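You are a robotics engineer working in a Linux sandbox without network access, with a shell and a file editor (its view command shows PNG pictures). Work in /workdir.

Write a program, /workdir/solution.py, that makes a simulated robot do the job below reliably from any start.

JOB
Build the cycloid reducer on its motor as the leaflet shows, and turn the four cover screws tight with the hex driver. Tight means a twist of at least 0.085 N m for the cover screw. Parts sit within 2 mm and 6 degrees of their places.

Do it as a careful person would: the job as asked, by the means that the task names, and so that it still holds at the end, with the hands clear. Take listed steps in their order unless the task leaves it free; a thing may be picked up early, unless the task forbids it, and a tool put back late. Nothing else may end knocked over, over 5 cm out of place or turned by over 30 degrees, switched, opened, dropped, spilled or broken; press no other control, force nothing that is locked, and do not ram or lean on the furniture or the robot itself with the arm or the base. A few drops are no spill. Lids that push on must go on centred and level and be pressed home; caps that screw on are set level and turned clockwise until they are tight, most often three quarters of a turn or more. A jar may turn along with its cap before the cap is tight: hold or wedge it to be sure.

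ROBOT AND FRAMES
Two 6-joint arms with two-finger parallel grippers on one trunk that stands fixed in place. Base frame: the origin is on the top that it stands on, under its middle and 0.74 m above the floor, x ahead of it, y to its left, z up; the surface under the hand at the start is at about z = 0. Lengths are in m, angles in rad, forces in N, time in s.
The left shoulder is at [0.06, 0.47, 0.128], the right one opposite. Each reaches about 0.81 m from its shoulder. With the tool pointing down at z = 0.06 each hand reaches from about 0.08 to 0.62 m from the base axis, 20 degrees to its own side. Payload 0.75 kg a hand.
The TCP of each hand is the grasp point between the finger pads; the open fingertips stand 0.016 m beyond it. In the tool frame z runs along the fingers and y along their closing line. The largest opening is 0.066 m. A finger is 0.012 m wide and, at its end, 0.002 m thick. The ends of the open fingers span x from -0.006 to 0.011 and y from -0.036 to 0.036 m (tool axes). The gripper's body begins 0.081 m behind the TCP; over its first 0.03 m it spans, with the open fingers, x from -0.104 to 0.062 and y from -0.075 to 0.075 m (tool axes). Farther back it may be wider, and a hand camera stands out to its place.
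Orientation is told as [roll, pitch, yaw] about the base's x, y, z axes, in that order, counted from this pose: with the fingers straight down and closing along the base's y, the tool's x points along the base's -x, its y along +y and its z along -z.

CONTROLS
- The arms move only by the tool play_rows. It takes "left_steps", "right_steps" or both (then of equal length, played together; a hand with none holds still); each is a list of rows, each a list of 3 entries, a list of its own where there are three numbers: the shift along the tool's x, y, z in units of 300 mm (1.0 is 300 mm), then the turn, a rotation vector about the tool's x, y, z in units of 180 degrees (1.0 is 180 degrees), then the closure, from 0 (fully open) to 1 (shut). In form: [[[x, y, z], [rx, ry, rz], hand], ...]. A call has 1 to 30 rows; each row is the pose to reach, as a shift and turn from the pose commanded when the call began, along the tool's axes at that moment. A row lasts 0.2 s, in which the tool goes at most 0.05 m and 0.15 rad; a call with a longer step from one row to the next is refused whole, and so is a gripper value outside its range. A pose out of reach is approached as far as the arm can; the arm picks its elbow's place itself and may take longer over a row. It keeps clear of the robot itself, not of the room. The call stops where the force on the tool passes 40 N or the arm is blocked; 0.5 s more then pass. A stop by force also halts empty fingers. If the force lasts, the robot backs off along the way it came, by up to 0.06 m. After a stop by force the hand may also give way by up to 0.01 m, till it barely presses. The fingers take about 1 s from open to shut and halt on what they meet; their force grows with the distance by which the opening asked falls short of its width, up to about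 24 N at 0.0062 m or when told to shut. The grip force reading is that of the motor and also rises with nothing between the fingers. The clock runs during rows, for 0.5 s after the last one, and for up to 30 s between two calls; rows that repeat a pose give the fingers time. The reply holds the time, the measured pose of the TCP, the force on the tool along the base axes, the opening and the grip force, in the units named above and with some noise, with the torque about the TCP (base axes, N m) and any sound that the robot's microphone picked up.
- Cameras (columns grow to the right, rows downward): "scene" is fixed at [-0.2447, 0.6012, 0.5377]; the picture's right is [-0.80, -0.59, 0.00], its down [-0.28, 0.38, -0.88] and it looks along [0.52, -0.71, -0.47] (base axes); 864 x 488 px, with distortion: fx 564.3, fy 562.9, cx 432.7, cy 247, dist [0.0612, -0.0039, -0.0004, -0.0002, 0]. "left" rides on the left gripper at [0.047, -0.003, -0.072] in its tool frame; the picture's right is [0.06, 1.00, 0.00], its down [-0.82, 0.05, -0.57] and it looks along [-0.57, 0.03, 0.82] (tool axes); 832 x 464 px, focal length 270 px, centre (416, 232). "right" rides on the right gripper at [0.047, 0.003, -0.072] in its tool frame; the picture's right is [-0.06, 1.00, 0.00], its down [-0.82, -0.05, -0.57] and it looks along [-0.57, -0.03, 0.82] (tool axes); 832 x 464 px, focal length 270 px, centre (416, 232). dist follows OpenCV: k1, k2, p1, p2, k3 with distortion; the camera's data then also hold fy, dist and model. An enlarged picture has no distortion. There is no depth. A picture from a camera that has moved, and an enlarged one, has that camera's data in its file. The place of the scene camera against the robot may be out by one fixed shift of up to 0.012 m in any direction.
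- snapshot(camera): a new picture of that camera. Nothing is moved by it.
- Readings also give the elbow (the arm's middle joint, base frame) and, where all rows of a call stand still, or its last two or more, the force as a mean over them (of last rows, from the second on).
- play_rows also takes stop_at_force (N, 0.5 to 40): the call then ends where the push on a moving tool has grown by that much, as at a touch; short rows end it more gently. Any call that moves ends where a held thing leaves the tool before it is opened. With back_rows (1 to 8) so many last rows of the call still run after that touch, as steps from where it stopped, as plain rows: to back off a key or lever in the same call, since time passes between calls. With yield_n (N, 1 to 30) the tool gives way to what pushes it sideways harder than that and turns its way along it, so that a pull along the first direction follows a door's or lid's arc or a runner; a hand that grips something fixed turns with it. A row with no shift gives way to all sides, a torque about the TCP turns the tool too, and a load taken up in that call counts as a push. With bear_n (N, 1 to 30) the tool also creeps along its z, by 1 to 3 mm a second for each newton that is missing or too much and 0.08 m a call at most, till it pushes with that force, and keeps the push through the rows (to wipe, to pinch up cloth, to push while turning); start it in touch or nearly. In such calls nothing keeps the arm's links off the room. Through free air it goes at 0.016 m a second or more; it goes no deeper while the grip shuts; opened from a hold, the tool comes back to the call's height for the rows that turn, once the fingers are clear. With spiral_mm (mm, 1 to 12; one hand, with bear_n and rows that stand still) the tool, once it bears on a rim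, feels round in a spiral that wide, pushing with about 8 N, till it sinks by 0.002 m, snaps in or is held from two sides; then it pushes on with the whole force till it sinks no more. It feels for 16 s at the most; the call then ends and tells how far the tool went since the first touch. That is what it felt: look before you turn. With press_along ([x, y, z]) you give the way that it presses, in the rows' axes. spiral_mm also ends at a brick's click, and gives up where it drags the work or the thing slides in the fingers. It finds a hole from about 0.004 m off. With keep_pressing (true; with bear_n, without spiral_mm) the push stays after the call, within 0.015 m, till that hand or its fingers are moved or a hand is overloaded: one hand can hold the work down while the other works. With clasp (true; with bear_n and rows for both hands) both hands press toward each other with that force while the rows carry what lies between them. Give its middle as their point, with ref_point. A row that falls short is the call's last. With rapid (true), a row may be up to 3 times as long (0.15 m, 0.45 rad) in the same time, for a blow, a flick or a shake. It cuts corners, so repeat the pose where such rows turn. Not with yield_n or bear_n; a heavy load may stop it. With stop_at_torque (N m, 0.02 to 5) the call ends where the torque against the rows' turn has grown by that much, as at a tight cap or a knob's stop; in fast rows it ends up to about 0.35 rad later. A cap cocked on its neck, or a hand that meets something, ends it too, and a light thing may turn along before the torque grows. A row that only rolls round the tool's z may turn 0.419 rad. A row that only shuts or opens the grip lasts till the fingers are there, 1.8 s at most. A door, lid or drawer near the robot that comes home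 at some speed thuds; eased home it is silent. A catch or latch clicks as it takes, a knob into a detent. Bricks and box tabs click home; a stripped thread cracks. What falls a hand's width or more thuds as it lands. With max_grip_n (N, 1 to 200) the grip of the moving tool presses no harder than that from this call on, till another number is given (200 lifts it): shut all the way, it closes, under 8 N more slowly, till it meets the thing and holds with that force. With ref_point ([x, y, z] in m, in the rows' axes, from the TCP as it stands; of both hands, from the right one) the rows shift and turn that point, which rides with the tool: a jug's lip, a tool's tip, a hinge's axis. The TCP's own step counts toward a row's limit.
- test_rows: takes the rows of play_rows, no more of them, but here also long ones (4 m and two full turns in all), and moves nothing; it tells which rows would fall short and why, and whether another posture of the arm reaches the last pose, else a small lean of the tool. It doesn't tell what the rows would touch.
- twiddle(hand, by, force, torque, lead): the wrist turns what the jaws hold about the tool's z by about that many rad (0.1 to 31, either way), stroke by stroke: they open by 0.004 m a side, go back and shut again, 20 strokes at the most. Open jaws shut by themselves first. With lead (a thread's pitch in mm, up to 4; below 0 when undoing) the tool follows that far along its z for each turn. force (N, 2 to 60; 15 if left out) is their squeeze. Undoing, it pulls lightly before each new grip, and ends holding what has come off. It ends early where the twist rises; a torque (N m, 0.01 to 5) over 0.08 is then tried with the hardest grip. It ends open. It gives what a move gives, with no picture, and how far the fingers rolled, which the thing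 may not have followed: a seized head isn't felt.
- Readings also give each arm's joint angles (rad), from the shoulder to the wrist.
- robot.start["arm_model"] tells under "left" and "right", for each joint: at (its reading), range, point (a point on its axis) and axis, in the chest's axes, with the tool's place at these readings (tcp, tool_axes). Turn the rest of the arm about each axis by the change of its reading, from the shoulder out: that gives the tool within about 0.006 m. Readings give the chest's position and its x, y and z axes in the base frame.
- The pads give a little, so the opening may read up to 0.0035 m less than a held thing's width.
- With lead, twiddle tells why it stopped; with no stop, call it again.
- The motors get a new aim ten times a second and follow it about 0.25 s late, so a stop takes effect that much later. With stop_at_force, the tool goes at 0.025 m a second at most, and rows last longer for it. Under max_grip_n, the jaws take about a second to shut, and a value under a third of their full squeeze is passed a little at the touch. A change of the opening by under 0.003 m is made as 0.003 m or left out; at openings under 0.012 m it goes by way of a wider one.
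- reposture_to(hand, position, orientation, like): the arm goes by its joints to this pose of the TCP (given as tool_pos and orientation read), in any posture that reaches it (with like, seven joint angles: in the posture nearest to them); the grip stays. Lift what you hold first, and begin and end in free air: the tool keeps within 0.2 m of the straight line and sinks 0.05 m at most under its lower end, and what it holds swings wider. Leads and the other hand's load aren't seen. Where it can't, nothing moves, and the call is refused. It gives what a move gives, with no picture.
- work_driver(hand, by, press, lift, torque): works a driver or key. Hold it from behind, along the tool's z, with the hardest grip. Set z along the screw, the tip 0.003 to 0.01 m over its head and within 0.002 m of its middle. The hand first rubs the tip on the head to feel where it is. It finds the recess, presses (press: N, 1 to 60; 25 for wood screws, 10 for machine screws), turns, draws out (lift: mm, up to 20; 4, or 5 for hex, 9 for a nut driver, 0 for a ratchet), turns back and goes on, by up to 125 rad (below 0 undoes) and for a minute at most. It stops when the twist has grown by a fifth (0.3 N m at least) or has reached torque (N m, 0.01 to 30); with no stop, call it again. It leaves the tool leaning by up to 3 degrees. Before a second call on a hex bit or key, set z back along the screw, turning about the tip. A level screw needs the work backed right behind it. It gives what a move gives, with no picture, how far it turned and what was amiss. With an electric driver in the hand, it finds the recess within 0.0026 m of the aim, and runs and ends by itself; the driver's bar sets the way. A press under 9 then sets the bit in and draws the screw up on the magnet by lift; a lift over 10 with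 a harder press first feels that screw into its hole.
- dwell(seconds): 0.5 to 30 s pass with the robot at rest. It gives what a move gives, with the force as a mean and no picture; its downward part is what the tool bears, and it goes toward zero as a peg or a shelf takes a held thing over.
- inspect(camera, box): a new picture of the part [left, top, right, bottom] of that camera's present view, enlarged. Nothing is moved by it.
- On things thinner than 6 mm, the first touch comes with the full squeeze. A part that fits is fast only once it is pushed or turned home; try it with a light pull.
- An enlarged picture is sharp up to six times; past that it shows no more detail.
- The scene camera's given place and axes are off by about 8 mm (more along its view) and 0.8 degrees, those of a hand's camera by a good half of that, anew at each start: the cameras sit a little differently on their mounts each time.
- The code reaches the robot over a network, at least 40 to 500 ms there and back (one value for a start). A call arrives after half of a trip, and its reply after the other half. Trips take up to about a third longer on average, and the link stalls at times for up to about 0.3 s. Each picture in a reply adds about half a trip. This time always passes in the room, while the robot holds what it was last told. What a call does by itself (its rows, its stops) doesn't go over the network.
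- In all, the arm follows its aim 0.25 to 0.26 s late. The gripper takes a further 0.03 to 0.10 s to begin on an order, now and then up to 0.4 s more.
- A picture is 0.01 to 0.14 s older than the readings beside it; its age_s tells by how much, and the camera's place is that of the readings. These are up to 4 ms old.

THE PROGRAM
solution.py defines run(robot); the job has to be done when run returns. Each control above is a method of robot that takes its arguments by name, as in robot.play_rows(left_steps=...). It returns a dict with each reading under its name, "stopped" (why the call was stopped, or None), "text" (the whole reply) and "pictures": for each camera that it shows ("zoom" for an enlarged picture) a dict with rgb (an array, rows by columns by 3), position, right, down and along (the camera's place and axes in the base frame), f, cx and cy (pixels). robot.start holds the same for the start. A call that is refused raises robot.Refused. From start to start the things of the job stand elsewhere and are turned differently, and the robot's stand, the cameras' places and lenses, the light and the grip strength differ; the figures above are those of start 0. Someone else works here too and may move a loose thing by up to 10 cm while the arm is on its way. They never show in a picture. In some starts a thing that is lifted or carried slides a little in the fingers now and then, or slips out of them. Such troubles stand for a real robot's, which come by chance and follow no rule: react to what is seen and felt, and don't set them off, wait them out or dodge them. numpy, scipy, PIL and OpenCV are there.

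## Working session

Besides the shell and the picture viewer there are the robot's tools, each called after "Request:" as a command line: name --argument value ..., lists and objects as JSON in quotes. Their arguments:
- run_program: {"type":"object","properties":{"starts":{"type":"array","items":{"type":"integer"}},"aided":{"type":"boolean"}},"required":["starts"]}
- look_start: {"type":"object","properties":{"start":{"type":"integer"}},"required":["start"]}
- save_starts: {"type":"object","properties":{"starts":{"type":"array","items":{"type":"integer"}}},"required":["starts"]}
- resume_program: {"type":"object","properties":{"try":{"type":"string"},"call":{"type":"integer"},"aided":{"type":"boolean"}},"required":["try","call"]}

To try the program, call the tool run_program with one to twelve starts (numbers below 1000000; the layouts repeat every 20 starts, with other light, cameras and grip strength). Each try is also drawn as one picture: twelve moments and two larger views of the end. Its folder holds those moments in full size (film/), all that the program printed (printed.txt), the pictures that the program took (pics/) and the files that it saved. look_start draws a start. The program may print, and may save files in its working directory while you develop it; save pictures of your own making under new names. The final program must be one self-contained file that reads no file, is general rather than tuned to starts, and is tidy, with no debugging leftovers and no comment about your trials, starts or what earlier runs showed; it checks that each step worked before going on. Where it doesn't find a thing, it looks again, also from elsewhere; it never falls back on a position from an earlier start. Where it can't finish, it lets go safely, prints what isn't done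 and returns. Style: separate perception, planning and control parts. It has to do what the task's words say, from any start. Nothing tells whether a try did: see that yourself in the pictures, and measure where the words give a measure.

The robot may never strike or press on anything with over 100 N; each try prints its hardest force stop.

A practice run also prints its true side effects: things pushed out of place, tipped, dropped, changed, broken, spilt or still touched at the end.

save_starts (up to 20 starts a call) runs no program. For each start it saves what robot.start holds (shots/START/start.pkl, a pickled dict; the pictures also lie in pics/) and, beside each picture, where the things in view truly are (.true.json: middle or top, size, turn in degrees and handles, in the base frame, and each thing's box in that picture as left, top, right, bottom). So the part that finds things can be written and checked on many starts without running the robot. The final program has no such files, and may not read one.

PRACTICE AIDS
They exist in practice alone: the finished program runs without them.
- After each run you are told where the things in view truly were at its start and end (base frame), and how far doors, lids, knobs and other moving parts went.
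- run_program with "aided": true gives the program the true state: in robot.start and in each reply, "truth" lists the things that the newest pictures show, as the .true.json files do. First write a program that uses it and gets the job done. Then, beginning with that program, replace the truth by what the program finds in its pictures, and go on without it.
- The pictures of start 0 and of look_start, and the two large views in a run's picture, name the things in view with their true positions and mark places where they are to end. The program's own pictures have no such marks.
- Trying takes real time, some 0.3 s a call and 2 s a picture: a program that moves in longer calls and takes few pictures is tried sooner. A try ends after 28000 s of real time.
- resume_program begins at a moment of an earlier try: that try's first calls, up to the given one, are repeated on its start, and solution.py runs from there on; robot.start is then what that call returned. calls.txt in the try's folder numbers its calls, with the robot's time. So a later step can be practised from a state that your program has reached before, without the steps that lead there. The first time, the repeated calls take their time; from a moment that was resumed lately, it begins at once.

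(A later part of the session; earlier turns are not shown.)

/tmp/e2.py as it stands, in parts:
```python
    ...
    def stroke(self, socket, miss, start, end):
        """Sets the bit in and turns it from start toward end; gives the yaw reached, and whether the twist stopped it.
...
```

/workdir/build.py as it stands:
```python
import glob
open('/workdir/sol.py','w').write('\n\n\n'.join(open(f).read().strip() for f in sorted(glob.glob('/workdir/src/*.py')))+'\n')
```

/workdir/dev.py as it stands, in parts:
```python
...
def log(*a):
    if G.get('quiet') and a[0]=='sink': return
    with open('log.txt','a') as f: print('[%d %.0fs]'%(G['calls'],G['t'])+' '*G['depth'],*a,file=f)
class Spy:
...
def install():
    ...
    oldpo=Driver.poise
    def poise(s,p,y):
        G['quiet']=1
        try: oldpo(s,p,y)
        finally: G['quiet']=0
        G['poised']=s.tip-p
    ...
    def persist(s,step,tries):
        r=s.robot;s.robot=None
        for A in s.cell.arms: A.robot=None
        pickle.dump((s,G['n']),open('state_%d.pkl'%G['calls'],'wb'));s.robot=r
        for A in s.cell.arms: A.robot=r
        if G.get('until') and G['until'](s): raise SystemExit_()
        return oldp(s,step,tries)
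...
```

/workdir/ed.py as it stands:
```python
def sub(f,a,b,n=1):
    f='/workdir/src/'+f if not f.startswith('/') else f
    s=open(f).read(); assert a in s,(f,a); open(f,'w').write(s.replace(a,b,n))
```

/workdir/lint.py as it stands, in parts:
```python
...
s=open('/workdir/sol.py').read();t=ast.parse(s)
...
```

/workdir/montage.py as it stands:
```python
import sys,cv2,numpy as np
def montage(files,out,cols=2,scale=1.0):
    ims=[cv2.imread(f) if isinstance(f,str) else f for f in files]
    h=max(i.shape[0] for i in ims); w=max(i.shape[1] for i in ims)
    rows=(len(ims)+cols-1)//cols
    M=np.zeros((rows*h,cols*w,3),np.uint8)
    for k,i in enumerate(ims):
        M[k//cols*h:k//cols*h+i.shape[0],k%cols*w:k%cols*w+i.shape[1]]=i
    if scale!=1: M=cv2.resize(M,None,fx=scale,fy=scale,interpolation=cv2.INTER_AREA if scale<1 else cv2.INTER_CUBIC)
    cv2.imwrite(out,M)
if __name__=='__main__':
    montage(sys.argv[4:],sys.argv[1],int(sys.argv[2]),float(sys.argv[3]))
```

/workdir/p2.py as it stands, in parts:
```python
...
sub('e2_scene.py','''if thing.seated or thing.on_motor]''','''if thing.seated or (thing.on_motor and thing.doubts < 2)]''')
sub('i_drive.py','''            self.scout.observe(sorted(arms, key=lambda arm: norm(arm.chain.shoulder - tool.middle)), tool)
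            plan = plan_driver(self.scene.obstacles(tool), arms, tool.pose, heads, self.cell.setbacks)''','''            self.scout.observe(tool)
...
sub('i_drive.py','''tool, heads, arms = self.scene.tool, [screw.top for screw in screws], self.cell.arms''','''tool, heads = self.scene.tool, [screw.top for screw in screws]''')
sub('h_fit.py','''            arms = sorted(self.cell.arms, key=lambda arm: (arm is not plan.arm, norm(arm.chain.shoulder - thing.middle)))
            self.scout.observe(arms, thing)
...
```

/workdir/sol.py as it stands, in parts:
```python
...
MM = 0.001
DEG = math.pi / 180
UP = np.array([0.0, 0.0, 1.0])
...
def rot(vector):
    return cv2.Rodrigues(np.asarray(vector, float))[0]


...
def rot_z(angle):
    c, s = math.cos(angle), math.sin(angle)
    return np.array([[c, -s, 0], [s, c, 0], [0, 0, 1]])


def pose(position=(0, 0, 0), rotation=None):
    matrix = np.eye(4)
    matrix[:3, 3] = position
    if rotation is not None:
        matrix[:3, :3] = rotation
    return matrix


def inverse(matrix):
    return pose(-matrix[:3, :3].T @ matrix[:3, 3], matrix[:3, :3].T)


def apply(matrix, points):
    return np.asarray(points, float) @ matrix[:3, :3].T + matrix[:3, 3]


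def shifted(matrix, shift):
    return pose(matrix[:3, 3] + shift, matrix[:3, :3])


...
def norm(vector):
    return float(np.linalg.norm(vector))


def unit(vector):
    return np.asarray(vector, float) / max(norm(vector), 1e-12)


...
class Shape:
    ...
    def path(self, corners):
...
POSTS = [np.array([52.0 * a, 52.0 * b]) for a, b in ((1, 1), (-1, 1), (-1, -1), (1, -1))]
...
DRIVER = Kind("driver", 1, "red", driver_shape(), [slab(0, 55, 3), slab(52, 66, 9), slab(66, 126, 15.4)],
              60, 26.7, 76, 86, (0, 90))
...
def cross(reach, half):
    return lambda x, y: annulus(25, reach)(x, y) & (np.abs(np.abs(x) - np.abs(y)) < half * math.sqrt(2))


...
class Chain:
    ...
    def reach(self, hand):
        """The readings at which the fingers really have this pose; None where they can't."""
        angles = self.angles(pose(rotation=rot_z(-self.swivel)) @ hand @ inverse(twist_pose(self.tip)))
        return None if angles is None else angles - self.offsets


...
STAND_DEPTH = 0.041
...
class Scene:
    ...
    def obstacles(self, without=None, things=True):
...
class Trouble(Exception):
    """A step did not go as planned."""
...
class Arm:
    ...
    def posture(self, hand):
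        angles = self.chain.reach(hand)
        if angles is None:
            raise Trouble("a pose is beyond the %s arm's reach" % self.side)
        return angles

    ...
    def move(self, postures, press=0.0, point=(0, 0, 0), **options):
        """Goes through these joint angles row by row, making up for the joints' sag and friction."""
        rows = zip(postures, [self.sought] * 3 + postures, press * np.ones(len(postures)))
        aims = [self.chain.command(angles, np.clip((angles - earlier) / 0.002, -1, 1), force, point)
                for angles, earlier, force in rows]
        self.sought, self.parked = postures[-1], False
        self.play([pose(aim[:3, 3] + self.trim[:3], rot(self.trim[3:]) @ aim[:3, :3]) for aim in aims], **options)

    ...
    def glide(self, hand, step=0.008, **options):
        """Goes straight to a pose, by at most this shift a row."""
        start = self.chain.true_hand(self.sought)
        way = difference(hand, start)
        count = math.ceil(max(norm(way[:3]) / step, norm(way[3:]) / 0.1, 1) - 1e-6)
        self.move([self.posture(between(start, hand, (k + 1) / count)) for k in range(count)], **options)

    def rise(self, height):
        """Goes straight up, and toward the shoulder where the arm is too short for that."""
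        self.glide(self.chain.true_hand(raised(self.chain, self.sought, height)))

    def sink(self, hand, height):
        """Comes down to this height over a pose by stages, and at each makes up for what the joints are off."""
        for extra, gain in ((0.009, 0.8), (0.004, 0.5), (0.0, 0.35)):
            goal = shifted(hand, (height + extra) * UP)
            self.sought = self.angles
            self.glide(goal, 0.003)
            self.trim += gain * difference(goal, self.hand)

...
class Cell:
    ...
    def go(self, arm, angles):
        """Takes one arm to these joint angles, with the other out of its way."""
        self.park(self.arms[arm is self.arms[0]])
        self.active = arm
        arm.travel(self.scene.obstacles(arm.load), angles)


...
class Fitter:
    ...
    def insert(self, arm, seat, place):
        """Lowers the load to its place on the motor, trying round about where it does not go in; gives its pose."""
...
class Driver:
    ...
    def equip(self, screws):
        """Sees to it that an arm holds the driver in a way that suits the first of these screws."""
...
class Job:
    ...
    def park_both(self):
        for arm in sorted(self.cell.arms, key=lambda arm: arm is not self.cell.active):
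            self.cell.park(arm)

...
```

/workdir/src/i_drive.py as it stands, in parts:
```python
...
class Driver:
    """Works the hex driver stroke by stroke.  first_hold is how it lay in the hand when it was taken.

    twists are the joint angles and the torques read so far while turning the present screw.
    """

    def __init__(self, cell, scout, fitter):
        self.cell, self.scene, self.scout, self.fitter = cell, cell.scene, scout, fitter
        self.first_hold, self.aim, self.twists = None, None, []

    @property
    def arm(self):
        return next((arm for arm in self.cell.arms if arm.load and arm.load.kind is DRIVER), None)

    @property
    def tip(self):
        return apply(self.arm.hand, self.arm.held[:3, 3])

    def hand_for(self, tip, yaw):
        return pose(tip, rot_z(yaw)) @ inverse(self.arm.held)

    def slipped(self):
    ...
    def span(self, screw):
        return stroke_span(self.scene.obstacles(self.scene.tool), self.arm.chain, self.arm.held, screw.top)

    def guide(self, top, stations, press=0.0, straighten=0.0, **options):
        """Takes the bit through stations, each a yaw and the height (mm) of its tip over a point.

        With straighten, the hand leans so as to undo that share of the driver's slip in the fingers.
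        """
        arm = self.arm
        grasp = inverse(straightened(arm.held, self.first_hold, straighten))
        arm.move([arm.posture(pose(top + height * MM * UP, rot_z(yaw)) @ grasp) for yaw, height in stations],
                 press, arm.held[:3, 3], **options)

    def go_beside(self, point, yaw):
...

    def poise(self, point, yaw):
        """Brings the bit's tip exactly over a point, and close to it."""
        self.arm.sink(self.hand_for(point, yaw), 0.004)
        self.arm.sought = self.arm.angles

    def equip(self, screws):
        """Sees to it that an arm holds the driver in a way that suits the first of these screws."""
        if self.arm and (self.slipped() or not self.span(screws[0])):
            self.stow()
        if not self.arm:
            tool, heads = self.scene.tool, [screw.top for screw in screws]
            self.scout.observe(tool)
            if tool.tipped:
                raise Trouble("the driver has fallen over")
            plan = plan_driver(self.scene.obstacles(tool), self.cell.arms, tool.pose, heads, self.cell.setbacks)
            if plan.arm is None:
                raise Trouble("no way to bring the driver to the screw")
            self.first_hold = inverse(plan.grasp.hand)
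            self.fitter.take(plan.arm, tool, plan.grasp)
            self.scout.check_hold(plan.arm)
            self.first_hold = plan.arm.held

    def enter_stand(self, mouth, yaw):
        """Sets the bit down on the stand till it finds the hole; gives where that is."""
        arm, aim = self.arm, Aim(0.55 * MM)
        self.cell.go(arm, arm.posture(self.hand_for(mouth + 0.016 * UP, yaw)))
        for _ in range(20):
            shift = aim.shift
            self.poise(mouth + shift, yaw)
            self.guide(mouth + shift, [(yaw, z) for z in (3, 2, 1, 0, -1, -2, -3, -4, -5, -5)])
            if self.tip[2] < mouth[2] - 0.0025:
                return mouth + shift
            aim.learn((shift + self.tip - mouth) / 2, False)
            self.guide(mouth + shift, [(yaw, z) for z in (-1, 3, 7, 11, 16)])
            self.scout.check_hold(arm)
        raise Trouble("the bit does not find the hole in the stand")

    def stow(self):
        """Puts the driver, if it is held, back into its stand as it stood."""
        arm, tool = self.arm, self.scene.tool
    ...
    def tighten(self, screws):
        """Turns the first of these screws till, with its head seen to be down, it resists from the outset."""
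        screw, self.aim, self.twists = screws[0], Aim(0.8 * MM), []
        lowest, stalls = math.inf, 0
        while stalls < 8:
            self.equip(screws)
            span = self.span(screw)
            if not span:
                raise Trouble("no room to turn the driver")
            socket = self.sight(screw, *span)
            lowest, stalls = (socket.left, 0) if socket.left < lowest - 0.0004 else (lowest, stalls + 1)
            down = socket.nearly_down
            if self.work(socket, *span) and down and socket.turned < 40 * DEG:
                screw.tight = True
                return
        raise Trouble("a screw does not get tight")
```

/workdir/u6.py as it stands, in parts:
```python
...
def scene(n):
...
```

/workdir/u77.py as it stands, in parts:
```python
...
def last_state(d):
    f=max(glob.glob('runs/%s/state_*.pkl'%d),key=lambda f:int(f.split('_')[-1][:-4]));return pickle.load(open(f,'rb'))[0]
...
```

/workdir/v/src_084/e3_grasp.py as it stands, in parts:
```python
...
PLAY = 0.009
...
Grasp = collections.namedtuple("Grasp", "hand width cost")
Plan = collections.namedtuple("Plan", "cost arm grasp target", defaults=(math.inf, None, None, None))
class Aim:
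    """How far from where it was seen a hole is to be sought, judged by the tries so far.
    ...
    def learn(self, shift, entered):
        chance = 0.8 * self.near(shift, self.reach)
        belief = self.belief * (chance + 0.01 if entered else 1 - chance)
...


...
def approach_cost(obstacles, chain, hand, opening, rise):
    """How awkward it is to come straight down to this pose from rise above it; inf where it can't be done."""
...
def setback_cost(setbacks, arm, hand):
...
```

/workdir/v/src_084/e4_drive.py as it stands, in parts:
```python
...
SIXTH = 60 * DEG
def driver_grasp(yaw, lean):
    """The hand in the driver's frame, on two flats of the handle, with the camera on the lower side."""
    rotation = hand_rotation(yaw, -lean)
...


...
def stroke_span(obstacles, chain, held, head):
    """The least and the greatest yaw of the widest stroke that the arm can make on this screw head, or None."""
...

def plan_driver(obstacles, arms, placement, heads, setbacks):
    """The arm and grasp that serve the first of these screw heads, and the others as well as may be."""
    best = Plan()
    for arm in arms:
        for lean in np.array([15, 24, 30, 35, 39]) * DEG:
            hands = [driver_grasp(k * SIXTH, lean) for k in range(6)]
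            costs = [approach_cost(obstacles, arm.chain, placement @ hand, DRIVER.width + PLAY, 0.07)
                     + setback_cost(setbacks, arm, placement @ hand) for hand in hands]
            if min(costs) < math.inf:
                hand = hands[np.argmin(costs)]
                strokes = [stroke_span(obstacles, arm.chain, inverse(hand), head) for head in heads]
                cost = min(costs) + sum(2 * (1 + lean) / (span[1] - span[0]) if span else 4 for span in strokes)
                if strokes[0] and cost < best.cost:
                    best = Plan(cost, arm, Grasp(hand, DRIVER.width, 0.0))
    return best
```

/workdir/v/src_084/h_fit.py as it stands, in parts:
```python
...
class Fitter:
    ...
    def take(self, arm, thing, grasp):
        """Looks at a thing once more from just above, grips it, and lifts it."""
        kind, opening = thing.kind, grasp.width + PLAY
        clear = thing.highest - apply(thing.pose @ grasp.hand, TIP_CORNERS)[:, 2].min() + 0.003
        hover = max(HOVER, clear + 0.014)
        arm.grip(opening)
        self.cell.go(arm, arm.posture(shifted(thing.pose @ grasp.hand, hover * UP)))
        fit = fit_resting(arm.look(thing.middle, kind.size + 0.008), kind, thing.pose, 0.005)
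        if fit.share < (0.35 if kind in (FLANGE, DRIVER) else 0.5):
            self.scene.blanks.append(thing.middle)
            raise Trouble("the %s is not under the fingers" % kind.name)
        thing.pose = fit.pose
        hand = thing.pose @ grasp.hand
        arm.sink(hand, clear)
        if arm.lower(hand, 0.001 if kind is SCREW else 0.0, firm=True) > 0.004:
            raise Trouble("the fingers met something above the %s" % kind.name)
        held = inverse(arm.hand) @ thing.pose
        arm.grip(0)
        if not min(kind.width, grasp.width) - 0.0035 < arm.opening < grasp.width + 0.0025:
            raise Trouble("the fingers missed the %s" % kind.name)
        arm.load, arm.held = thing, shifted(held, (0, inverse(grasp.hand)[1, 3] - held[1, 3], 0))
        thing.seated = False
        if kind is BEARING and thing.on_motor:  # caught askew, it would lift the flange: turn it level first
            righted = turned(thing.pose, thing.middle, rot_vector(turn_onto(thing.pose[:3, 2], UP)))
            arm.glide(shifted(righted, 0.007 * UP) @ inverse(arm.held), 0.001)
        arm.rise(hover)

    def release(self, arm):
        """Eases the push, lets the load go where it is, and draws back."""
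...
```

View /tmp/m.png

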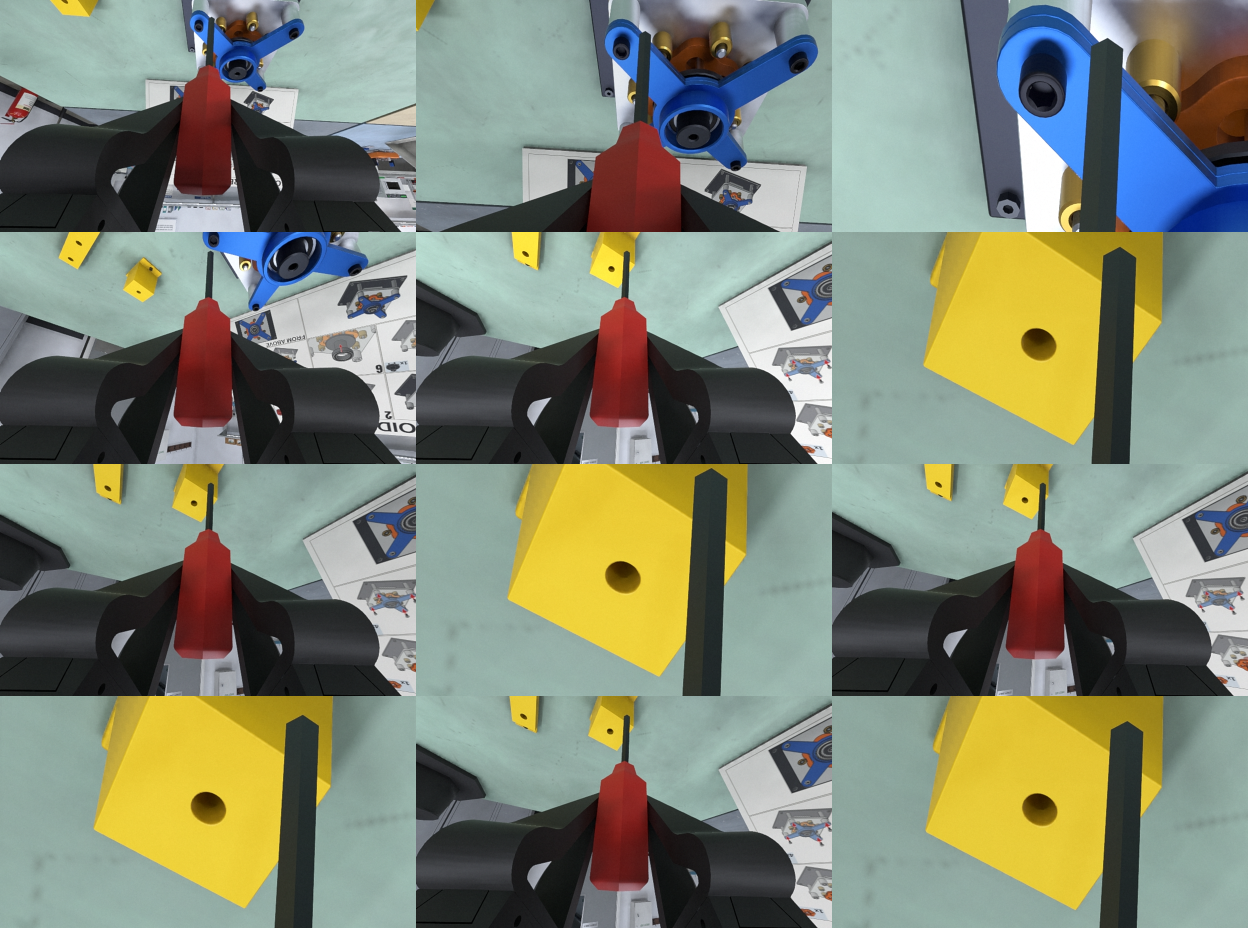

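```bash
cd /workdir && grep -n "def setback_cost" -A8 src/e3_grasp.py && PYTHONPATH=. python3 - <<'E'
from ed import sub
sub('e4_drive.py','''def plan_driver(obstacles, arms, placement, heads, setbacks):
    """The arm and grasp that serve the first of these screw heads, and the others as well as may be."""
    best = Plan()
    for arm in arms:
        for lean in np.array([15, 24, 30, 35, 39]) * DEG:
            hands = [driver_grasp(k * SIXTH, lean) for k in range(6)]
            costs = [approach_cost(obstacles, arm.chain, placement @ hand, DRIVER.width + PLAY, 0.07)
                     + setback_cost(setbacks, arm, placement @ hand) for hand in hands]
            if min(costs) < math.inf:
                hand = hands[np.argmin(costs)]
                strokes = [stroke_span(obstacles, arm.chain, inverse(hand), head) for head in heads]
                cost = min(costs) + sum(2 * (1 + lean) / (span[1] - span[0]) if span else 4 for span in strokes)
                if strokes[0] and cost < best.cost:
                    best = Plan(cost, arm, Grasp(hand, DRIVER.width, 0.0))
    return best
''','''def plan_driver(obstacles, arms, placement, heads, setbacks, slip):
    """The arm and grasp that serve the first of these screw heads, and the others as well as may be.

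    They do so even once the driver has turned in the fingers by slip, or else by as much as can be allowed for.
    """
    best = Plan()
    for arm in arms:
        for lean in np.array([15, 24, 30, 35, 39]) * DEG:
            hands = [driver_grasp(k * SIXTH, lean) for k in range(6)]
            costs = [approach_cost(obstacles, arm.chain, placement @ hand, DRIVER.width + PLAY, 0.07)
                     + setback_cost(setbacks, arm, placement @ hand) for hand in hands]
            if min(costs) < math.inf:
                held = inverse(driver_grasp(np.argmin(costs) * SIXTH, lean - slip))
                strokes = [stroke_span(obstacles, arm.chain, held, head) for head in heads]
                cost = min(costs) + sum(2 * (1 + lean) / (span[1] - span[0]) if span else 4 for span in strokes)
                if strokes[0] and cost < best.cost:
                    best = Plan(cost, arm, Grasp(hands[np.argmin(costs)], DRIVER.width, 0.0))
    return best if best.arm or slip <= 0 else plan_driver(obstacles, arms, placement, heads, setbacks, slip - 2 * DEG)


def least_slant(chain, held, tip, yaw):
    """The least turn of the driver toward the shoulder, about its tip, that brings this place within easy reach."""
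    axis = unit(np.cross(UP, chain.shoulder - tip))
    for angle in np.arange(10) * DEG:
        angles = chain.reach(pose(tip, rot(angle * axis) @ rot_z(yaw)) @ inverse(held))
        if angles is not None and angles[2] > chain.BEND + 0.25:
            break
    return angle * axis
''')
sub('i_drive.py','''    """Works the hex driver stroke by stroke.  first_hold is how it lay in the hand when it was taken.

    twists are the joint angles and the torques read so far while turning the present screw.
    """
''','''    """Works the hex driver stroke by stroke.  first_hold is how it lay in the hand when it was taken.

    slip is by how much it is expected to turn in the fingers.
    twists are the joint angles and the torques read so far while turning the present screw.
    """
''')
sub('i_drive.py','self.first_hold, self.aim, self.twists = None, None, []','self.first_hold, self.slip, self.aim, self.twists = None, 5 * DEG, None, []')
sub('i_drive.py','''    def hand_for(self, tip, yaw):
        return pose(tip, rot_z(yaw)) @ inverse(self.arm.held)
''','''    def hand_for(self, tip, yaw, slant=0 * UP):
        return pose(tip, rot(slant) @ rot_z(yaw)) @ inverse(self.arm.held)
''')
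sub('i_drive.py','''    def guide(self, top, stations, press=0.0, straighten=0.0, **options):''','''    def guide(self, top, stations, press=0.0, straighten=0.0, slant=0 * UP, **options):''')
sub('i_drive.py','''        arm.move([arm.posture(pose(top + height * MM * UP, rot_z(yaw)) @ grasp) for yaw, height in stations],
                 press, arm.held[:3, 3], **options)
''','''        places = [pose(top + height * MM * UP, rot(slant) @ rot_z(yaw)) for yaw, height in stations]
        arm.move([arm.posture(place @ grasp) for place in places], press, arm.held[:3, 3], **options)
''')
sub('i_drive.py','''    def poise(self, point, yaw):
        """Brings the bit's tip exactly over a point, and close to it."""
        self.arm.sink(self.hand_for(point, yaw), 0.004)
''','''    def poise(self, point, yaw, slant=0 * UP):
        """Brings the bit's tip exactly over a point, and close to it."""
        self.arm.sink(self.hand_for(point, yaw, slant), 0.004)
''')
sub('i_drive.py','''            plan = plan_driver(self.scene.obstacles(tool), self.cell.arms, tool.pose, heads, self.cell.setbacks)
''','''            obstacles = self.scene.obstacles(tool)
            plan = plan_driver(obstacles, self.cell.arms, tool.pose, heads, self.cell.setbacks, self.slip)
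''')
sub('i_drive.py','''        arm, aim = self.arm, Aim(0.55 * MM)
        self.cell.go(arm, arm.posture(self.hand_for(mouth + 0.016 * UP, yaw)))
        for _ in range(20):
            shift = aim.shift
            self.poise(mouth + shift, yaw)
            self.guide(mouth + shift, [(yaw, z) for z in (3, 2, 1, 0, -1, -2, -3, -4, -5, -5)])
            if self.tip[2] < mouth[2] - 0.0025:
                return mouth + shift
            aim.learn((shift + self.tip - mouth) / 2, False)
            self.guide(mouth + shift, [(yaw, z) for z in (-1, 3, 7, 11, 16)])
''','''        arm, aim = self.arm, Aim(0.55 * MM)
        for _ in range(20):
            shift = aim.shift
            above = mouth + shift + 0.016 * UP
            slant = least_slant(arm.chain, arm.held, above, yaw)
            self.cell.go(arm, arm.posture(self.hand_for(above, yaw, slant)))
            self.poise(mouth + shift, yaw, slant)
            self.guide(mouth + shift, [(yaw, z) for z in (3, 2, 1, 0, -1, -2, -3, -4, -5, -5)], slant=slant)
            if self.tip[2] < mouth[2] - 0.0025:
                if slant.any():
                    arm.glide(self.hand_for(mouth + shift - STAND_DEPTH / 2 * UP, yaw), 0.002)
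                return mouth + shift
            aim.learn((shift + self.tip - mouth) / 2, False)
            self.guide(mouth + shift, [(yaw, z) for z in (-1, 3, 7, 11, 16)], slant=slant)
''')
sub('i_drive.py','''            if not span:
                raise Trouble("no room to turn the driver")
''','''            if not span:
                self.slip = min(self.slip + 2 * DEG, 11 * DEG)
                raise Trouble("no room to turn the driver")
''')
sub('h_fit.py','''            arm.glide(shifted(righted, 0.007 * UP) @ inverse(arm.held), 0.001)
        arm.rise(hover)
''','''            arm.glide(shifted(righted, 0.007 * UP) @ inverse(arm.held), 0.001)
        for stretch in (STAND_DEPTH, hover - STAND_DEPTH) if kind is DRIVER else (hover,):
            arm.rise(stretch)
''')
E
python3 build.py && python3 lint.py
```

```text
257:def setback_cost(setbacks, arm, hand):
258-    return sum(2.5 * math.exp(-norm(difference(hand, other) / np.repeat((0.06, 0.6), 3)) ** 2)
259-               for culprit, other in setbacks if culprit is arm)
260-
261-
blank lines 20 # Geometry.  A pose is a 4 x 4 matrix; lengths are
```

```bash
cd /workdir && PYTHONPATH=. python3 - <<'E'
from ed import sub
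sub('i_drive.py','''        arm, aim = self.arm, Aim(0.55 * MM)
        for _ in range(20):
            shift = aim.shift
            above = mouth + shift + 0.016 * UP
            slant = least_slant(arm.chain, arm.held, above, yaw)
            self.cell.go(arm, arm.posture(self.hand_for(above, yaw, slant)))
''','''        arm, aim, above = self.arm, Aim(0.55 * MM), mouth + 0.016 * UP
        slant = least_slant(arm.chain, arm.held, above, yaw)
        self.cell.go(arm, arm.posture(self.hand_for(above, yaw, slant)))
        for _ in range(20):
            shift = aim.shift
''')
E
python3 build.py && python3 lint.py; ls runs/083_start216/state_* | sort -t_ -k3 -n | head -4; grep -n "class Thing" -A32 src/e2_scene.py
cat > u79.py <<'E'
import sys,time
from dev import *
import u77
class S:
    def __init__(s,t): s.top=t
for d in sys.argv[1:]:
    job=u77.last_state(d);sc=job.scene;obs=sc.obstacles(sc.tool);M=sc.fixtures['motor']
    heads=[apply(M,np.r_[p*MM,0.039+0.006]) for p in POSTS]
    heads=heads[::2]+heads[1::2];s=''
    for k in range(4):
      for slip in (0,5):
        t=time.time();p=plan_driver(obs,job.cell.arms,sc.tool.pose,heads[k:],[],slip*DEG)
        if not p.arm: s+=' NONE';continue
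        sp=[stroke_span(obs,p.arm.chain,inverse(p.grasp.hand),h) for h in heads[k:]]
        s+=' %s%s %s'%(p.arm.side[0],lean(p.grasp.hand)[5:],''.join(str(round((x[1]-x[0])/SIXTH)) if x else '0' for x in sp))
      s+=' |'
    print(d,np.round(M[:2,3]*1000),s,'%.1fs'%(time.time()-t))
E
python3 u79.py 083_start216 083_start209 083_start212 075_start162 077_start185 083_start200 083_start201 083_start203 083_start208 075_start164 077_start177
```

```text
blank lines 20 # Geometry.  A pose is a 4 x 4 matrix; lengths are
runs/083_start216/state_0.pkl
runs/083_start216/state_108.pkl
runs/083_start216/state_353.pkl
runs/083_start216/state_388.pkl
32:class Thing:
33-    """A part or the driver."""
34-
35-    def __init__(self, kind, placement, seated=False):
36-        self.kind, self.pose, self.seated, self.tight = kind, placement, seated, False
37-
38-    @property
39-    def middle(self):
40-        return apply(self.pose, self.kind.middle)
41-
42-    @property
43-    def top(self):
44-        return apply(self.pose, self.kind.height * UP)
45-
46-    @property
47-    def highest(self):
48-        return apply(self.pose, self.kind.points)[:, 2].max()
49-
50-    @property
51-    def on_motor(self):
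52-        return self.middle[2] > PLATE_HEIGHT
53-
54-    @property
55-    def tipped(self):
56-        return angle_between(self.pose[:3, 2], UP) > self.kind.tilts[0] + TIPPED
57-
58-
59-class Scene:
60-    """The fixtures, by name, the loose and the fitted things, and the places where a part was sought in vain."""
61-
62-    SLABS = {"motor": MOTOR_SLABS, "rack": RACK_SLABS, "stand": STAND_SLABS, "leaflet": LEAFLET_SLABS,
63-             "unknown": UNKNOWN_SLABS}
64-
083_start216 [351.  67.]  l39 1332 l39 1332 | l39 332 l39 332 | l39 32 l39 32 | r24 2 r30 2 | 0.1s
083_start209 [360. -27.]  r30 2213 r35 2213 | r30 213 r35 213 | r30 13 r35 13 | r15 4 r15 4 | 0.2s
083_start212 [358. -31.]  r30 2214 r35 2213 | r30 214 r35 213 | r30 14 r35 13 | r15 4 r15 4 | 0.2s
075_start162 [372. -33.]  r30 2213 r35 2213 | r30 213 r35 213 | r30 13 r35 13 | r15 4 r15 4 | 0.2s
077_start185 [376. -26.]  r35 2213 r39 2213 | r35 213 r39 213 | r35 13 r39 13 | r15 4 r15 4 | 0.2s
083_start200 [320. -78.]  r15 4424 r15 4424 | r15 424 r15 424 | r15 24 r15 24 | r15 4 r15 4 | 0.2s
083_start201 [278.  68.]  l35 2433 l35 2433 | l35 433 l35 433 | l35 33 l35 33 | r15 3 r15 3 | 0.2s
083_start203 [314.  18.]  r39 2213 r24 2103 | r39 213 r39 213 | r35 13 r39 13 | r15 4 r15 4 | 0.2s
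083_start208 [277. -34.]  r24 4224 r15 4314 | r24 224 r30 224 | r24 24 r30 24 | r15 4 r15 4 | 0.2s
075_start164 [317. -33.]  r39 3223 r24 3214 | r39 223 r24 214 | r39 23 r24 14 | r15 4 r15 4 | 0.2s
077_start177 [289.  19.]  r30 3213 r35 3213 | r30 213 r35 213 | r30 13 r35 13 | r15 4 r15 4 | 0.2s
```

```bash
cd /workdir && PYTHONPATH=. python3 - <<'E'
from ed import sub
sub('e4_drive.py','''                held = inverse(driver_grasp(np.argmin(costs) * SIXTH, lean - slip))
                strokes = [stroke_span(obstacles, arm.chain, held, head) for head in heads]
''','''                hand, slipped = (driver_grasp(np.argmin(costs) * SIXTH, lean - less) for less in (0, slip))
                strokes = [stroke_span(obstacles, arm.chain, inverse(slipped), head)
                           and stroke_span(obstacles, arm.chain, inverse(hand), head) for head in heads]
''')
sub('e4_drive.py','Grasp(hands[np.argmin(costs)], DRIVER.width, 0.0))','Grasp(hand, DRIVER.width, 0.0))')
E
python3 build.py && python3 lint.py; python3 u79.py 083_start216 083_start209 083_start212 075_start162 077_start185 083_start200 083_start201 083_start203 083_start208 075_start164 077_start177
cat > solution.py <<'E'
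import sys; sys.path.insert(0,'/workdir')
import dev, sol
from dev import *
class S:
    def __init__(s,t): s.top=t
def body(job):
    M=job.scene.fixtures['motor'];D=job.driver
    heads=sorted([apply(M,np.r_[p*MM,0.045]) for p in POSTS],key=lambda h:-h[0]-h[1])
    old=sol.least_slant
    for forced in (0,3,6,8):
        def ls(chain,held,tip,yaw):
            r=old(chain,held,tip,yaw);log('slant wanted %.0f forced %d'%(norm(r)/DEG,forced))
            return r if norm(r)>forced*DEG else forced*DEG*unit(np.cross(UP,chain.shoulder-tip))
        sol.least_slant=ls
        D.equip([S(h) for h in heads]);log('lean',lean(inverse(D.arm.held)))
        job.persist(D.stow,3)
    job.park_both()
def run(robot): dev.go(robot,'/workdir/runs/083_start216/state_108.pkl',body,max_real=1500,aims=0)
E
```

```text
blank lines 20 # Geometry.  A pose is a 4 x 4 matrix; lengths are
083_start216 [351.  67.]  l39 1332 l39 1332 | l39 332 l39 332 | l39 32 l39 32 | r24 2 r24 2 | 0.2s
083_start209 [360. -27.]  r30 2213 r35 2213 | r30 213 r35 213 | r30 13 r35 13 | r15 4 r15 4 | 0.3s
083_start212 [358. -31.]  r30 2214 r35 2213 | r30 214 r35 213 | r30 14 r35 13 | r15 4 r15 4 | 0.3s
075_start162 [372. -33.]  r30 2213 r35 2213 | r30 213 r35 213 | r30 13 r35 13 | r15 4 r15 4 | 0.3s
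077_start185 [376. -26.]  r35 2213 r39 2213 | r35 213 r39 213 | r35 13 r39 13 | r15 4 r15 4 | 0.3s
083_start200 [320. -78.]  r15 4424 r15 4424 | r15 424 r15 424 | r15 24 r15 24 | r15 4 r15 4 | 0.3s
083_start201 [278.  68.]  l35 2433 l35 2433 | l35 433 l35 433 | l35 33 l35 33 | r15 3 r15 3 | 0.4s
083_start203 [314.  18.]  r39 2213 r39 2213 | r39 213 r39 213 | r35 13 r39 13 | r15 4 r15 4 | 0.3s
083_start208 [277. -34.]  r24 4224 r24 4224 | r24 224 r24 224 | r24 24 r24 24 | r15 4 r15 4 | 0.3s
075_start164 [317. -33.]  r39 3223 r39 3223 | r39 223 r39 223 | r39 23 r39 23 | r15 4 r15 4 | 0.3s
077_start177 [289.  19.]  r30 3213 r35 3213 | r30 213 r35 213 | r30 13 r35 13 | r15 4 r15 4 | 0.3s
```

Request:
resume_program --try "083_start216" --call 108 --aided true

```text
start 216: the program ran to its end; ended at 271 s after 37 calls; force stops 0; side effects: cy driver is still touched; picture: runs/085_start216/film.png
truly, at the start (base frame, m): ring roller middle [0.298, 0.286, 0.008], turned -166.0 degrees; ring roller middle [0.267, 0.397, 0.008], turned 29.0 degrees; ring roller middle [0.246, 0.438, 0.008], turned 48.0 degrees; ring roller middle [0.462, 0.224, 0.008], turned 119.0 degrees; ring roller middle [0.206, 0.466, 0.008], turned 140.0 degrees; ring roller middle [0.386, 0.189, 0.008], turned 130.0 degrees; ring roller middle [0.169, 0.081, 0.008], turned 41.0 degrees; eccentric cam middle [0.312, 0.225, 0.009], turned 43.0 degrees; cycloid disc middle [0.407, 0.298, 0.009], turned 110.0 degrees; output flange middle [0.425, -0.075, 0.025], turned -156.0 degrees; output bearing middle [0.151, -0.202, 0.006], turned 29.0 degrees; reducer cover middle [0.372, -0.286, 0.01], turned 97.0 degrees; cover screw middle [0.388, -0.177, 0.004], turned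 -137.0 degrees; cover screw middle [0.49, 0.176, 0.004], turned 63.0 degrees; cover screw middle [0.246, 0.107, 0.004], turned -162.0 degrees; cover screw middle [0.44, -0.15, 0.004], turned -11.0 degrees
truly, at the end (base frame, m): ring roller middle [0.298, 0.286, 0.008], turned -166.0 degrees; ring roller middle [0.267, 0.397, 0.008], turned 29.0 degrees; ring roller middle [0.246, 0.438, 0.008], turned 48.0 degrees; ring roller middle [0.462, 0.224, 0.008], turned 119.0 degrees; ring roller middle [0.206, 0.466, 0.008], turned 140.0 degrees; ring roller middle [0.386, 0.189, 0.008], turned 130.0 degrees; ring roller middle [0.169, 0.081, 0.008], turned 41.0 degrees; eccentric cam middle [0.312, 0.225, 0.009], turned 43.0 degrees; cycloid disc middle [0.407, 0.298, 0.009], turned 110.0 degrees; output flange middle [0.425, -0.075, 0.025], turned -156.0 degrees; output bearing middle [0.151, -0.202, 0.006], turned 29.0 degrees; reducer cover middle [0.372, -0.286, 0.01], turned 97.0 degrees; cover screw middle [0.388, -0.177, 0.004], turned -137.0 degrees; cover screw middle [0.49, 0.176, 0.004], turned 63.0 degrees; cover screw middle [0.246, 0.107, 0.004], turned -162.0 degrees; cover screw middle [0.44, -0.15, 0.004], turned -11.0 degrees
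ev.py", line 64, in f
    try: r=old(*a,**kw)
           ~~~^^^^^^^^^
  File "/workdir/sol.py", line 2456, in stow
    foot = self.enter_stand(fit.pose[:3, 3] if fit.share > 0.6 else mouth, yaw) - STAND_DEPTH * UP
           ~~~~~~~~~~~~~~~~^^^^^^^^^^^^^^^^^^^^^^^^^^^^^^^^^^^^^^^^^^^^^^^^^^^^
  File "/workdir/dev.py", line 64, in f
    try: r=old(*a,**kw)
           ~~~^^^^^^^^^
  File "/workdir/sol.py", line 2437, in enter_stand
    self.poise(mouth + shift, yaw, slant)
    ~~~~~~~~~~^^^^^^^^^^^^^^^^^^^^^^^^^^^
TypeError: install.<locals>.poise() takes 3 positional arguments but 4 were given

calls 145 sim 271 real 35 troubles 0
```

```bash
cd /workdir && sed -i 's/def poise(s,p,y):/def poise(s,p,y,*a):/; s/try: oldpo(s,p,y)/try: oldpo(s,p,y,*a)/' dev.py && grep -n "oldpo" dev.py
```

```text
98:    oldpo=Driver.poise
101:        try: oldpo(s,p,y,*a)
```

Request:
resume_program --try "083_start216" --call 108 --aided true

```text
start 216: the program ran to its end; ended at 615 s after 286 calls; force stops 0; side effects: cy driver is still touched; picture: runs/086_start216/film.png
truly, at the start (base frame, m): ring roller middle [0.298, 0.286, 0.008], turned -166.0 degrees; ring roller middle [0.267, 0.397, 0.008], turned 29.0 degrees; ring roller middle [0.246, 0.438, 0.008], turned 48.0 degrees; ring roller middle [0.462, 0.224, 0.008], turned 119.0 degrees; ring roller middle [0.206, 0.466, 0.008], turned 140.0 degrees; ring roller middle [0.386, 0.189, 0.008], turned 130.0 degrees; ring roller middle [0.169, 0.081, 0.008], turned 41.0 degrees; eccentric cam middle [0.312, 0.225, 0.009], turned 43.0 degrees; cycloid disc middle [0.407, 0.298, 0.009], turned 110.0 degrees; output flange middle [0.425, -0.075, 0.025], turned -156.0 degrees; output bearing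 middle [0.151, -0.202, 0.006], turned 29.0 degrees; reducer cover middle [0.372, -0.286, 0.01], turned 97.0 degrees; cover screw middle [0.388, -0.177, 0.004], turned -137.0 degrees; cover screw middle [0.49, 0.176, 0.004], turned 63.0 degrees; cover screw middle [0.246, 0.107, 0.004], turned -162.0 degrees; cover screw middle [0.44, -0.15, 0.004], turned -11.0 degrees
truly, at the end (base frame, m): ring roller middle [0.298, 0.286, 0.008], turned -166.0 degrees; ring roller middle [0.267, 0.397, 0.008], turned 29.0 degrees; ring roller middle [0.246, 0.438, 0.008], turned 48.0 degrees; ring roller middle [0.462, 0.224, 0.008], turned 119.0 degrees; ring roller middle [0.386, 0.189, 0.008], turned 130.0 degrees; ring roller middle [0.169, 0.081, 0.008], turned 41.0 degrees; eccentric cam middle [0.312, 0.225, 0.009], turned 43.0 degrees; cycloid disc middle [0.407, 0.298, 0.009], turned 110.0 degrees; output flange middle [0.425, -0.075, 0.025], turned -156.0 degrees; output bearing middle [0.151, -0.202, 0.006], turned 29.0 degrees; reducer cover middle [0.372, -0.286, 0.01], turned 97.0 degrees; cover screw middle [0.388, -0.177, 0.004], turned -137.0 degrees; cover screw middle [0.49, 0.176, 0.004], turned 63.0 degrees; cover screw middle [0.246, 0.107, 0.004], turned -162.0 degrees; cover screw middle [0.44, -0.15, 0.004], turned -11.0 degrees; stubby hex driver middle [0.331, -0.148, 0.136], turned -92.0 degrees
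Trying again, since a pose is beyond the left arm's reach
Trying again, since a pose is beyond the left arm's reach
Trying again, since a pose is beyond the left arm's reach
Traceback (most recent call last):
  File "/workdir/dev.py", line 158, in go
    if body: body(job)
             ~~~~^^^^^
  File "solution.py", line 16, in body
    job.persist(D.stow,3)
    ~~~~~~~~~~~^^^^^^^^^^
  File "/workdir/dev.py", line 142, in persist
    return oldp(s,step,tries)
  File "/workdir/sol.py", line 2608, in persist
    raise Trouble("too many tries")
sol.Trouble: too many tries

calls 394 sim 615 real 304 troubles 3
```

```bash
cd /workdir && cut -c1-170 runs/086_start216/log.txt
```

```text
[110 224s] 032_fallen_driver 0.67/611 [ 1.8 -1.2  0.7 -0.1 -0.2 -0.4]  0.2s
[110 224s] take left driver at [ 313. -159.   68.] lean 39 cost 0.0
[114 234s]  033_resting_driver 0.64/269 [ 1.8  0.2 -1.4  0.2  0.  -0.8]  0.0s
[117 238s]  sink -> [ 0.6  0.6 -0.1  0.2  0.1  0.2] trim [-0.6 -0.6  0.7]
[137 263s]  lower -> [ 0.2  0.1  1.6 -0.1 -0.1  0.3] F[-2.6, 7.8, -1.7]
[140 268s] take -> w 25.9
[141 268s] 034_held_driver 0.65/495 [ -0.1   0.7 -18.    1.4  -0.1   0.8]  0.2s
[141 268s] lean lean 40
[141 268s] stow 
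[143 270s]  035_held_driver 0.73/494 [ 0.1 -0.1 -0.   0.   0.1  0.4]  0.1s
[144 270s]  036_hole 1.00/38 [-0.1  0.5  0.   0.   0.   0. ]  0.0s
[144 270s]  enter_stand seen-rest [-0.1  0.5  0. ]
[144 270s]   slant wanted 0 forced 0
[151 279s]   037_held_driver 0.68/490 [-0.4  0.6  0.1  0.7  0.3 -0.5]  0.1s
[157 287s]   038_held_driver 0.63/488 [-0.2  0.4  0.1  0.6  0.4 -0.1]  0.1s
[163 295s]   039_held_driver 0.66/485 [-0.1  0.2  0.   0.2  0.1  0. ]  0.1s
[169 302s]   040_held_driver 0.65/487 [ 0.1 -0.1 -0.  -0.1 -0.   0. ]  0.1s
[175 310s]   041_held_driver 0.62/478 [-0.4  0.7  0.1  1.   0.6 -0.1]  0.1s
[179 316s]  enter_stand -> shift [0.  0.6 0. ] tip [-0.4  0.4 -4.1] hy 29
[191 331s]  lower -> [-0.2  0.4  0.6 -0.1 -0.1 -0.1] F[-0.3, 0.8, 2.6]
[195 335s]  042_resting_driver 0.59/266 [-0.1 -0.5 -0.5  0.1 -0.1 -0.1]  0.1s
[198 344s] 043_fallen_driver 0.69/594 [-1.6 -1.1  1.2 -0.1 -0.1  0.5]  0.2s
[198 344s] take left driver at [ 313. -159.   67.] lean 39 cost 0.0
[202 354s]  044_resting_driver 0.59/279 [ 1.6  0.2 -1.2  0.   0.  -0.9]  0.0s
[205 358s]  sink -> [-0.7 -0.5  2.6 -0.2  0.2 -0. ] trim [ 0.4 -0.2 -1.4]
[225 383s]  lower -> [ 1.2  0.7 -1.4  0.1 -0.2  0.3] F[0.0, 3.6, -0.7]
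[228 387s] take -> w 25.9
[229 387s] 045_held_driver 0.65/596 [-0.6  0.2 -0.5 -0.5 -0.   0.5]  0.1s
[229 387s] lean lean 38
[229 387s] stow 
[231 389s]  046_held_driver 0.69/613 [ 0.  -0.   0.1 -0.7 -0.3  0.3]  0.1s
[232 389s]  047_hole 1.00/70 [ 0.1  0.8  0.  -0.  -0.  -0. ]  0.0s
[232 389s]  enter_stand seen-rest [0.1 0.8 0. ]
[232 389s]   slant wanted 0 forced 3
[238 399s]  enter_stand -> shift [0. 0. 0.] tip [ -0.3  -0.4 -20.4] hy 28
[245 408s]  lower -> [-0.  -0.2  1.8 -0.2  0.  -0.1] F[-0.6, 2.2, 2.3]
[249 413s]  048_resting_driver 0.58/356 [-0.3 -0.3 -0.1  0.  -0.  -0.1]  0.1s
[252 422s] 049_fallen_driver 0.71/591 [-2.4 -0.6  1.4 -0.  -0.2  0.2]  0.2s
[252 422s] take left driver at [ 313. -158.   68.] lean 39 cost 0.0
[256 432s]  050_resting_driver 0.61/270 [ 2.1  0.2 -1.3  0.1  0.  -0.8]  0.0s
[259 435s]  sink -> [-0.4  0.7  3.5  0.2  0.  -0.1] trim [-0.   0.  -0.6]
[279 460s]  lower -> [ 0.6  0.5 -0.2  0.2 -0.1 -0. ] F[-4.0, 8.6, -2.1]
[282 464s] take -> w 25.9
[283 464s] 051_held_driver 0.69/592 [-0.7  0.5 -1.6 -0.5 -0.1  0.2]  0.1s
[283 464s] lean lean 38
[283 464s] stow 
[285 466s]  052_held_driver 0.68/612 [ 0.   0.1  0.2 -1.2 -0.6  0.3]  0.1s
[286 466s]  053_hole 1.00/70 [ 0.   0.4  0.  -0.  -0.  -0. ]  0.0s
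[286 466s]  enter_stand seen-rest [0.  0.4 0. ]
[286 466s]   slant wanted 0 forced 6
[293 476s]   054_held_driver 0.67/559 [-0.2  0.5 -0.   2.7  0.8 -0.6]  0.1s
[298 484s]  enter_stand -> shift [0. 0. 0.] tip [  0.   -0.1 -20. ] hy 27
[305 493s]  lower -> [-0.  -0.1  1.  -0.1 -0.3 -0. ] F[0.0, 2.7, 1.2]
[309 497s]  055_resting_driver 0.52/304 [-0.1 -0.7 -0.1  0.  -0.1  0.8]  0.1s
[312 506s] 056_fallen_driver 0.70/592 [-2.2 -1.3  1.  -0.1 -0.2  0. ]  0.2s
[312 506s] take left driver at [ 313. -159.   67.] lean 39 cost 0.0
[316 516s]  057_resting_driver 0.63/264 [ 2.2  0.3 -1.3  0.1  0.  -0.6]  0.0s
[319 520s]  sink -> [ 0.  -0.2 -0.4  0.1  0.1  0. ] trim [ 0.2  0.3 -2.3]
[339 545s]  lower -> [ 1.   1.  -1.  -0.1 -0.1  0.3] F[2.0, -5.8, 1.4]
[342 550s] take -> w 25.9
[343 550s] 058_held_driver 0.56/450 [  0.1  -0.  -30.1  -0.9  -0.6   0.4]  0.2s
[343 550s] lean lean 38
[343 550s] stow 
[345 552s]  059_held_driver 0.69/530 [ 2.4 -5.  -0.2 -6.4 -3.2 -0.2]  0.2s
[346 552s]  060_hole 1.00/37 [0.  0.6 0.  0.  0.  0. ]  0.0s
[346 552s]  enter_stand seen-rest [0.  0.6 0. ]
[346 552s]   slant wanted 5 forced 8
[351 559s] TROUBLE Trouble("a pose is beyond the left arm's reach")
[352 561s] stow 
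[354 562s]  061_held_driver 0.66/537 [ 0.1 -0.   0.2 -0.3 -0.2  0.1]  0.1s
[355 562s]  062_hole 1.00/70 [ 0.4 -0.2  0.  -0.  -0.  -0. ]  0.0s
[355 562s]  enter_stand seen-rest [ 0.4 -0.2  0. ]
[355 562s]   slant wanted 6 forced 8
[362 572s]   063_held_driver 0.63/521 [-0.2  0.5 -0.1  0.8  0.3  0. ]  0.2s
[368 580s]   064_held_driver 0.68/511 [-0.3  0.7 -0.   0.9  0.4  0. ]  0.1s
[374 588s]   065_held_driver 0.70/508 [ 0.   0.  -0.   0.   0.1  0.2]  0.1s
[380 596s]   066_held_driver 0.64/492 [-0.4  0.9 -0.   1.2  0.5  0.1]  0.1s
[384 602s] TROUBLE Trouble("a pose is beyond the left arm's reach")
[385 604s] stow 
[387 605s]  067_held_driver 0.69/501 [ 0.2 -0.4  0.2 -0.7 -0.4 -0.1]  0.2s
[388 605s]  068_hole 1.00/70 [ 0.2  0.3  0.  -0.  -0.  -0. ]  0.0s
[388 605s]  enter_stand seen-rest [0.2 0.3 0. ]
[388 605s]   slant wanted 4 forced 8
[393 613s] TROUBLE Trouble("a pose is beyond the left arm's reach")
[394 615s] Traceback (most recent call last):
  File "/workdir/dev.py", line 158, in go
    if body: body(job)
             ~~~~^^^^^
  File "solution.py", line 16, in body
    job.persist(D.stow,3)
    ~~~~~~~~~~~^^^^^^^^^^
  File "/workdir/dev.py", line 142, in persist
    return oldp(s,step,tries)
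  File "/workdir/sol.py", line 2608, in persist
    raise Trouble("too many tries")
sol.Trouble: too many tries
```

```bash
cd /workdir && grep "held_" runs/083_start216/log.txt | cut -c1-90 | head -50; grep "held_" runs/077_start196/log.txt | cut -c1-90 | head -12; cd runs/086_start216; python3 ../../montage.py /tmp/m.png 2 0.7 fits/034* fits/045* fits/058* fits/059*.jpg 2>/dev/null || python3 ../../montage.py /tmp/m.png 2 0.7 fits/034*.jpg fits/045*.jpg fits/058*.jpg fits/059*.jpg
```

```text
[337 593s]   051_held_roller 0.95/179 [-0.  -0.8  2.6 -0.   0.6 -0. ] true-err [-18.5  -3.
[371 638s]   056_held_roller 0.97/182 [-0.1  0.2  0.6 -0.3 -0.2  0.1] true-err [-18.9  -3.
[407 686s]   061_held_roller 0.97/177 [ 0.  -0.4 -0.3 -0.6  0.4  0. ] true-err [-18.6  -3.
[442 733s]   066_held_roller 0.87/178 [ 0.3 -0.1  0.5 -0.1  0.1 -0. ] true-err [-17.6  -3.
[477 782s]   071_held_roller 0.90/180 [ 0.2 -0.   0.2 -0.1  0.1  0. ] true-err [-17.9  -3.
[743 1164s]   091_held_roller 0.92/178 [-0.1  0.   0.6 -0.1  0.1  0. ] true-err [-18.3  -3
[779 1212s]   096_held_roller 0.99/180 [ 0.4  0.1  0.6  0.2 -0.3 -0. ] true-err [-18.8  -3
[860 1323s]   103_held_cam 0.92/203 [ 1.3 -0.4 -2.4 -0.2  0.1  0.8] true-err [-18.7  -4.  
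[942 1447s]   110_held_disc 0.85/476 [-0.   0.  -0.1  0.2 -0.  -0. ] true-err [-18.1  -4.2
[88 153s]   022_held_roller 0.89/176 [ 1.2 -0.3  0.5 -0.3  0.   0.1] true-err [-19.   -4. 
[124 204s]   027_held_roller 0.95/185 [-0.   0.   0.8 -0.2 -0.3  0. ] true-err [-18.1  -3.
[201 314s]   034_held_roller 0.94/179 [ 0.5 -0.   0.5 -0.1  0.2 -0. ] true-err [-17.5  -4.
[282 427s]   041_held_roller 0.89/180 [ 0.5 -0.1  0.8 -0.4  0.1  0. ] true-err [-17.9  -4.
[318 476s]   046_held_roller 0.96/178 [ 0.1 -0.1  0.7  0.1 -0.2  0.1] true-err [-18.6  -2.
[352 518s]   051_held_roller 1.00/178 [ 0.1 -0.   0.3 -0.2 -0.1 -0. ] true-err [-18.4  -3.
```

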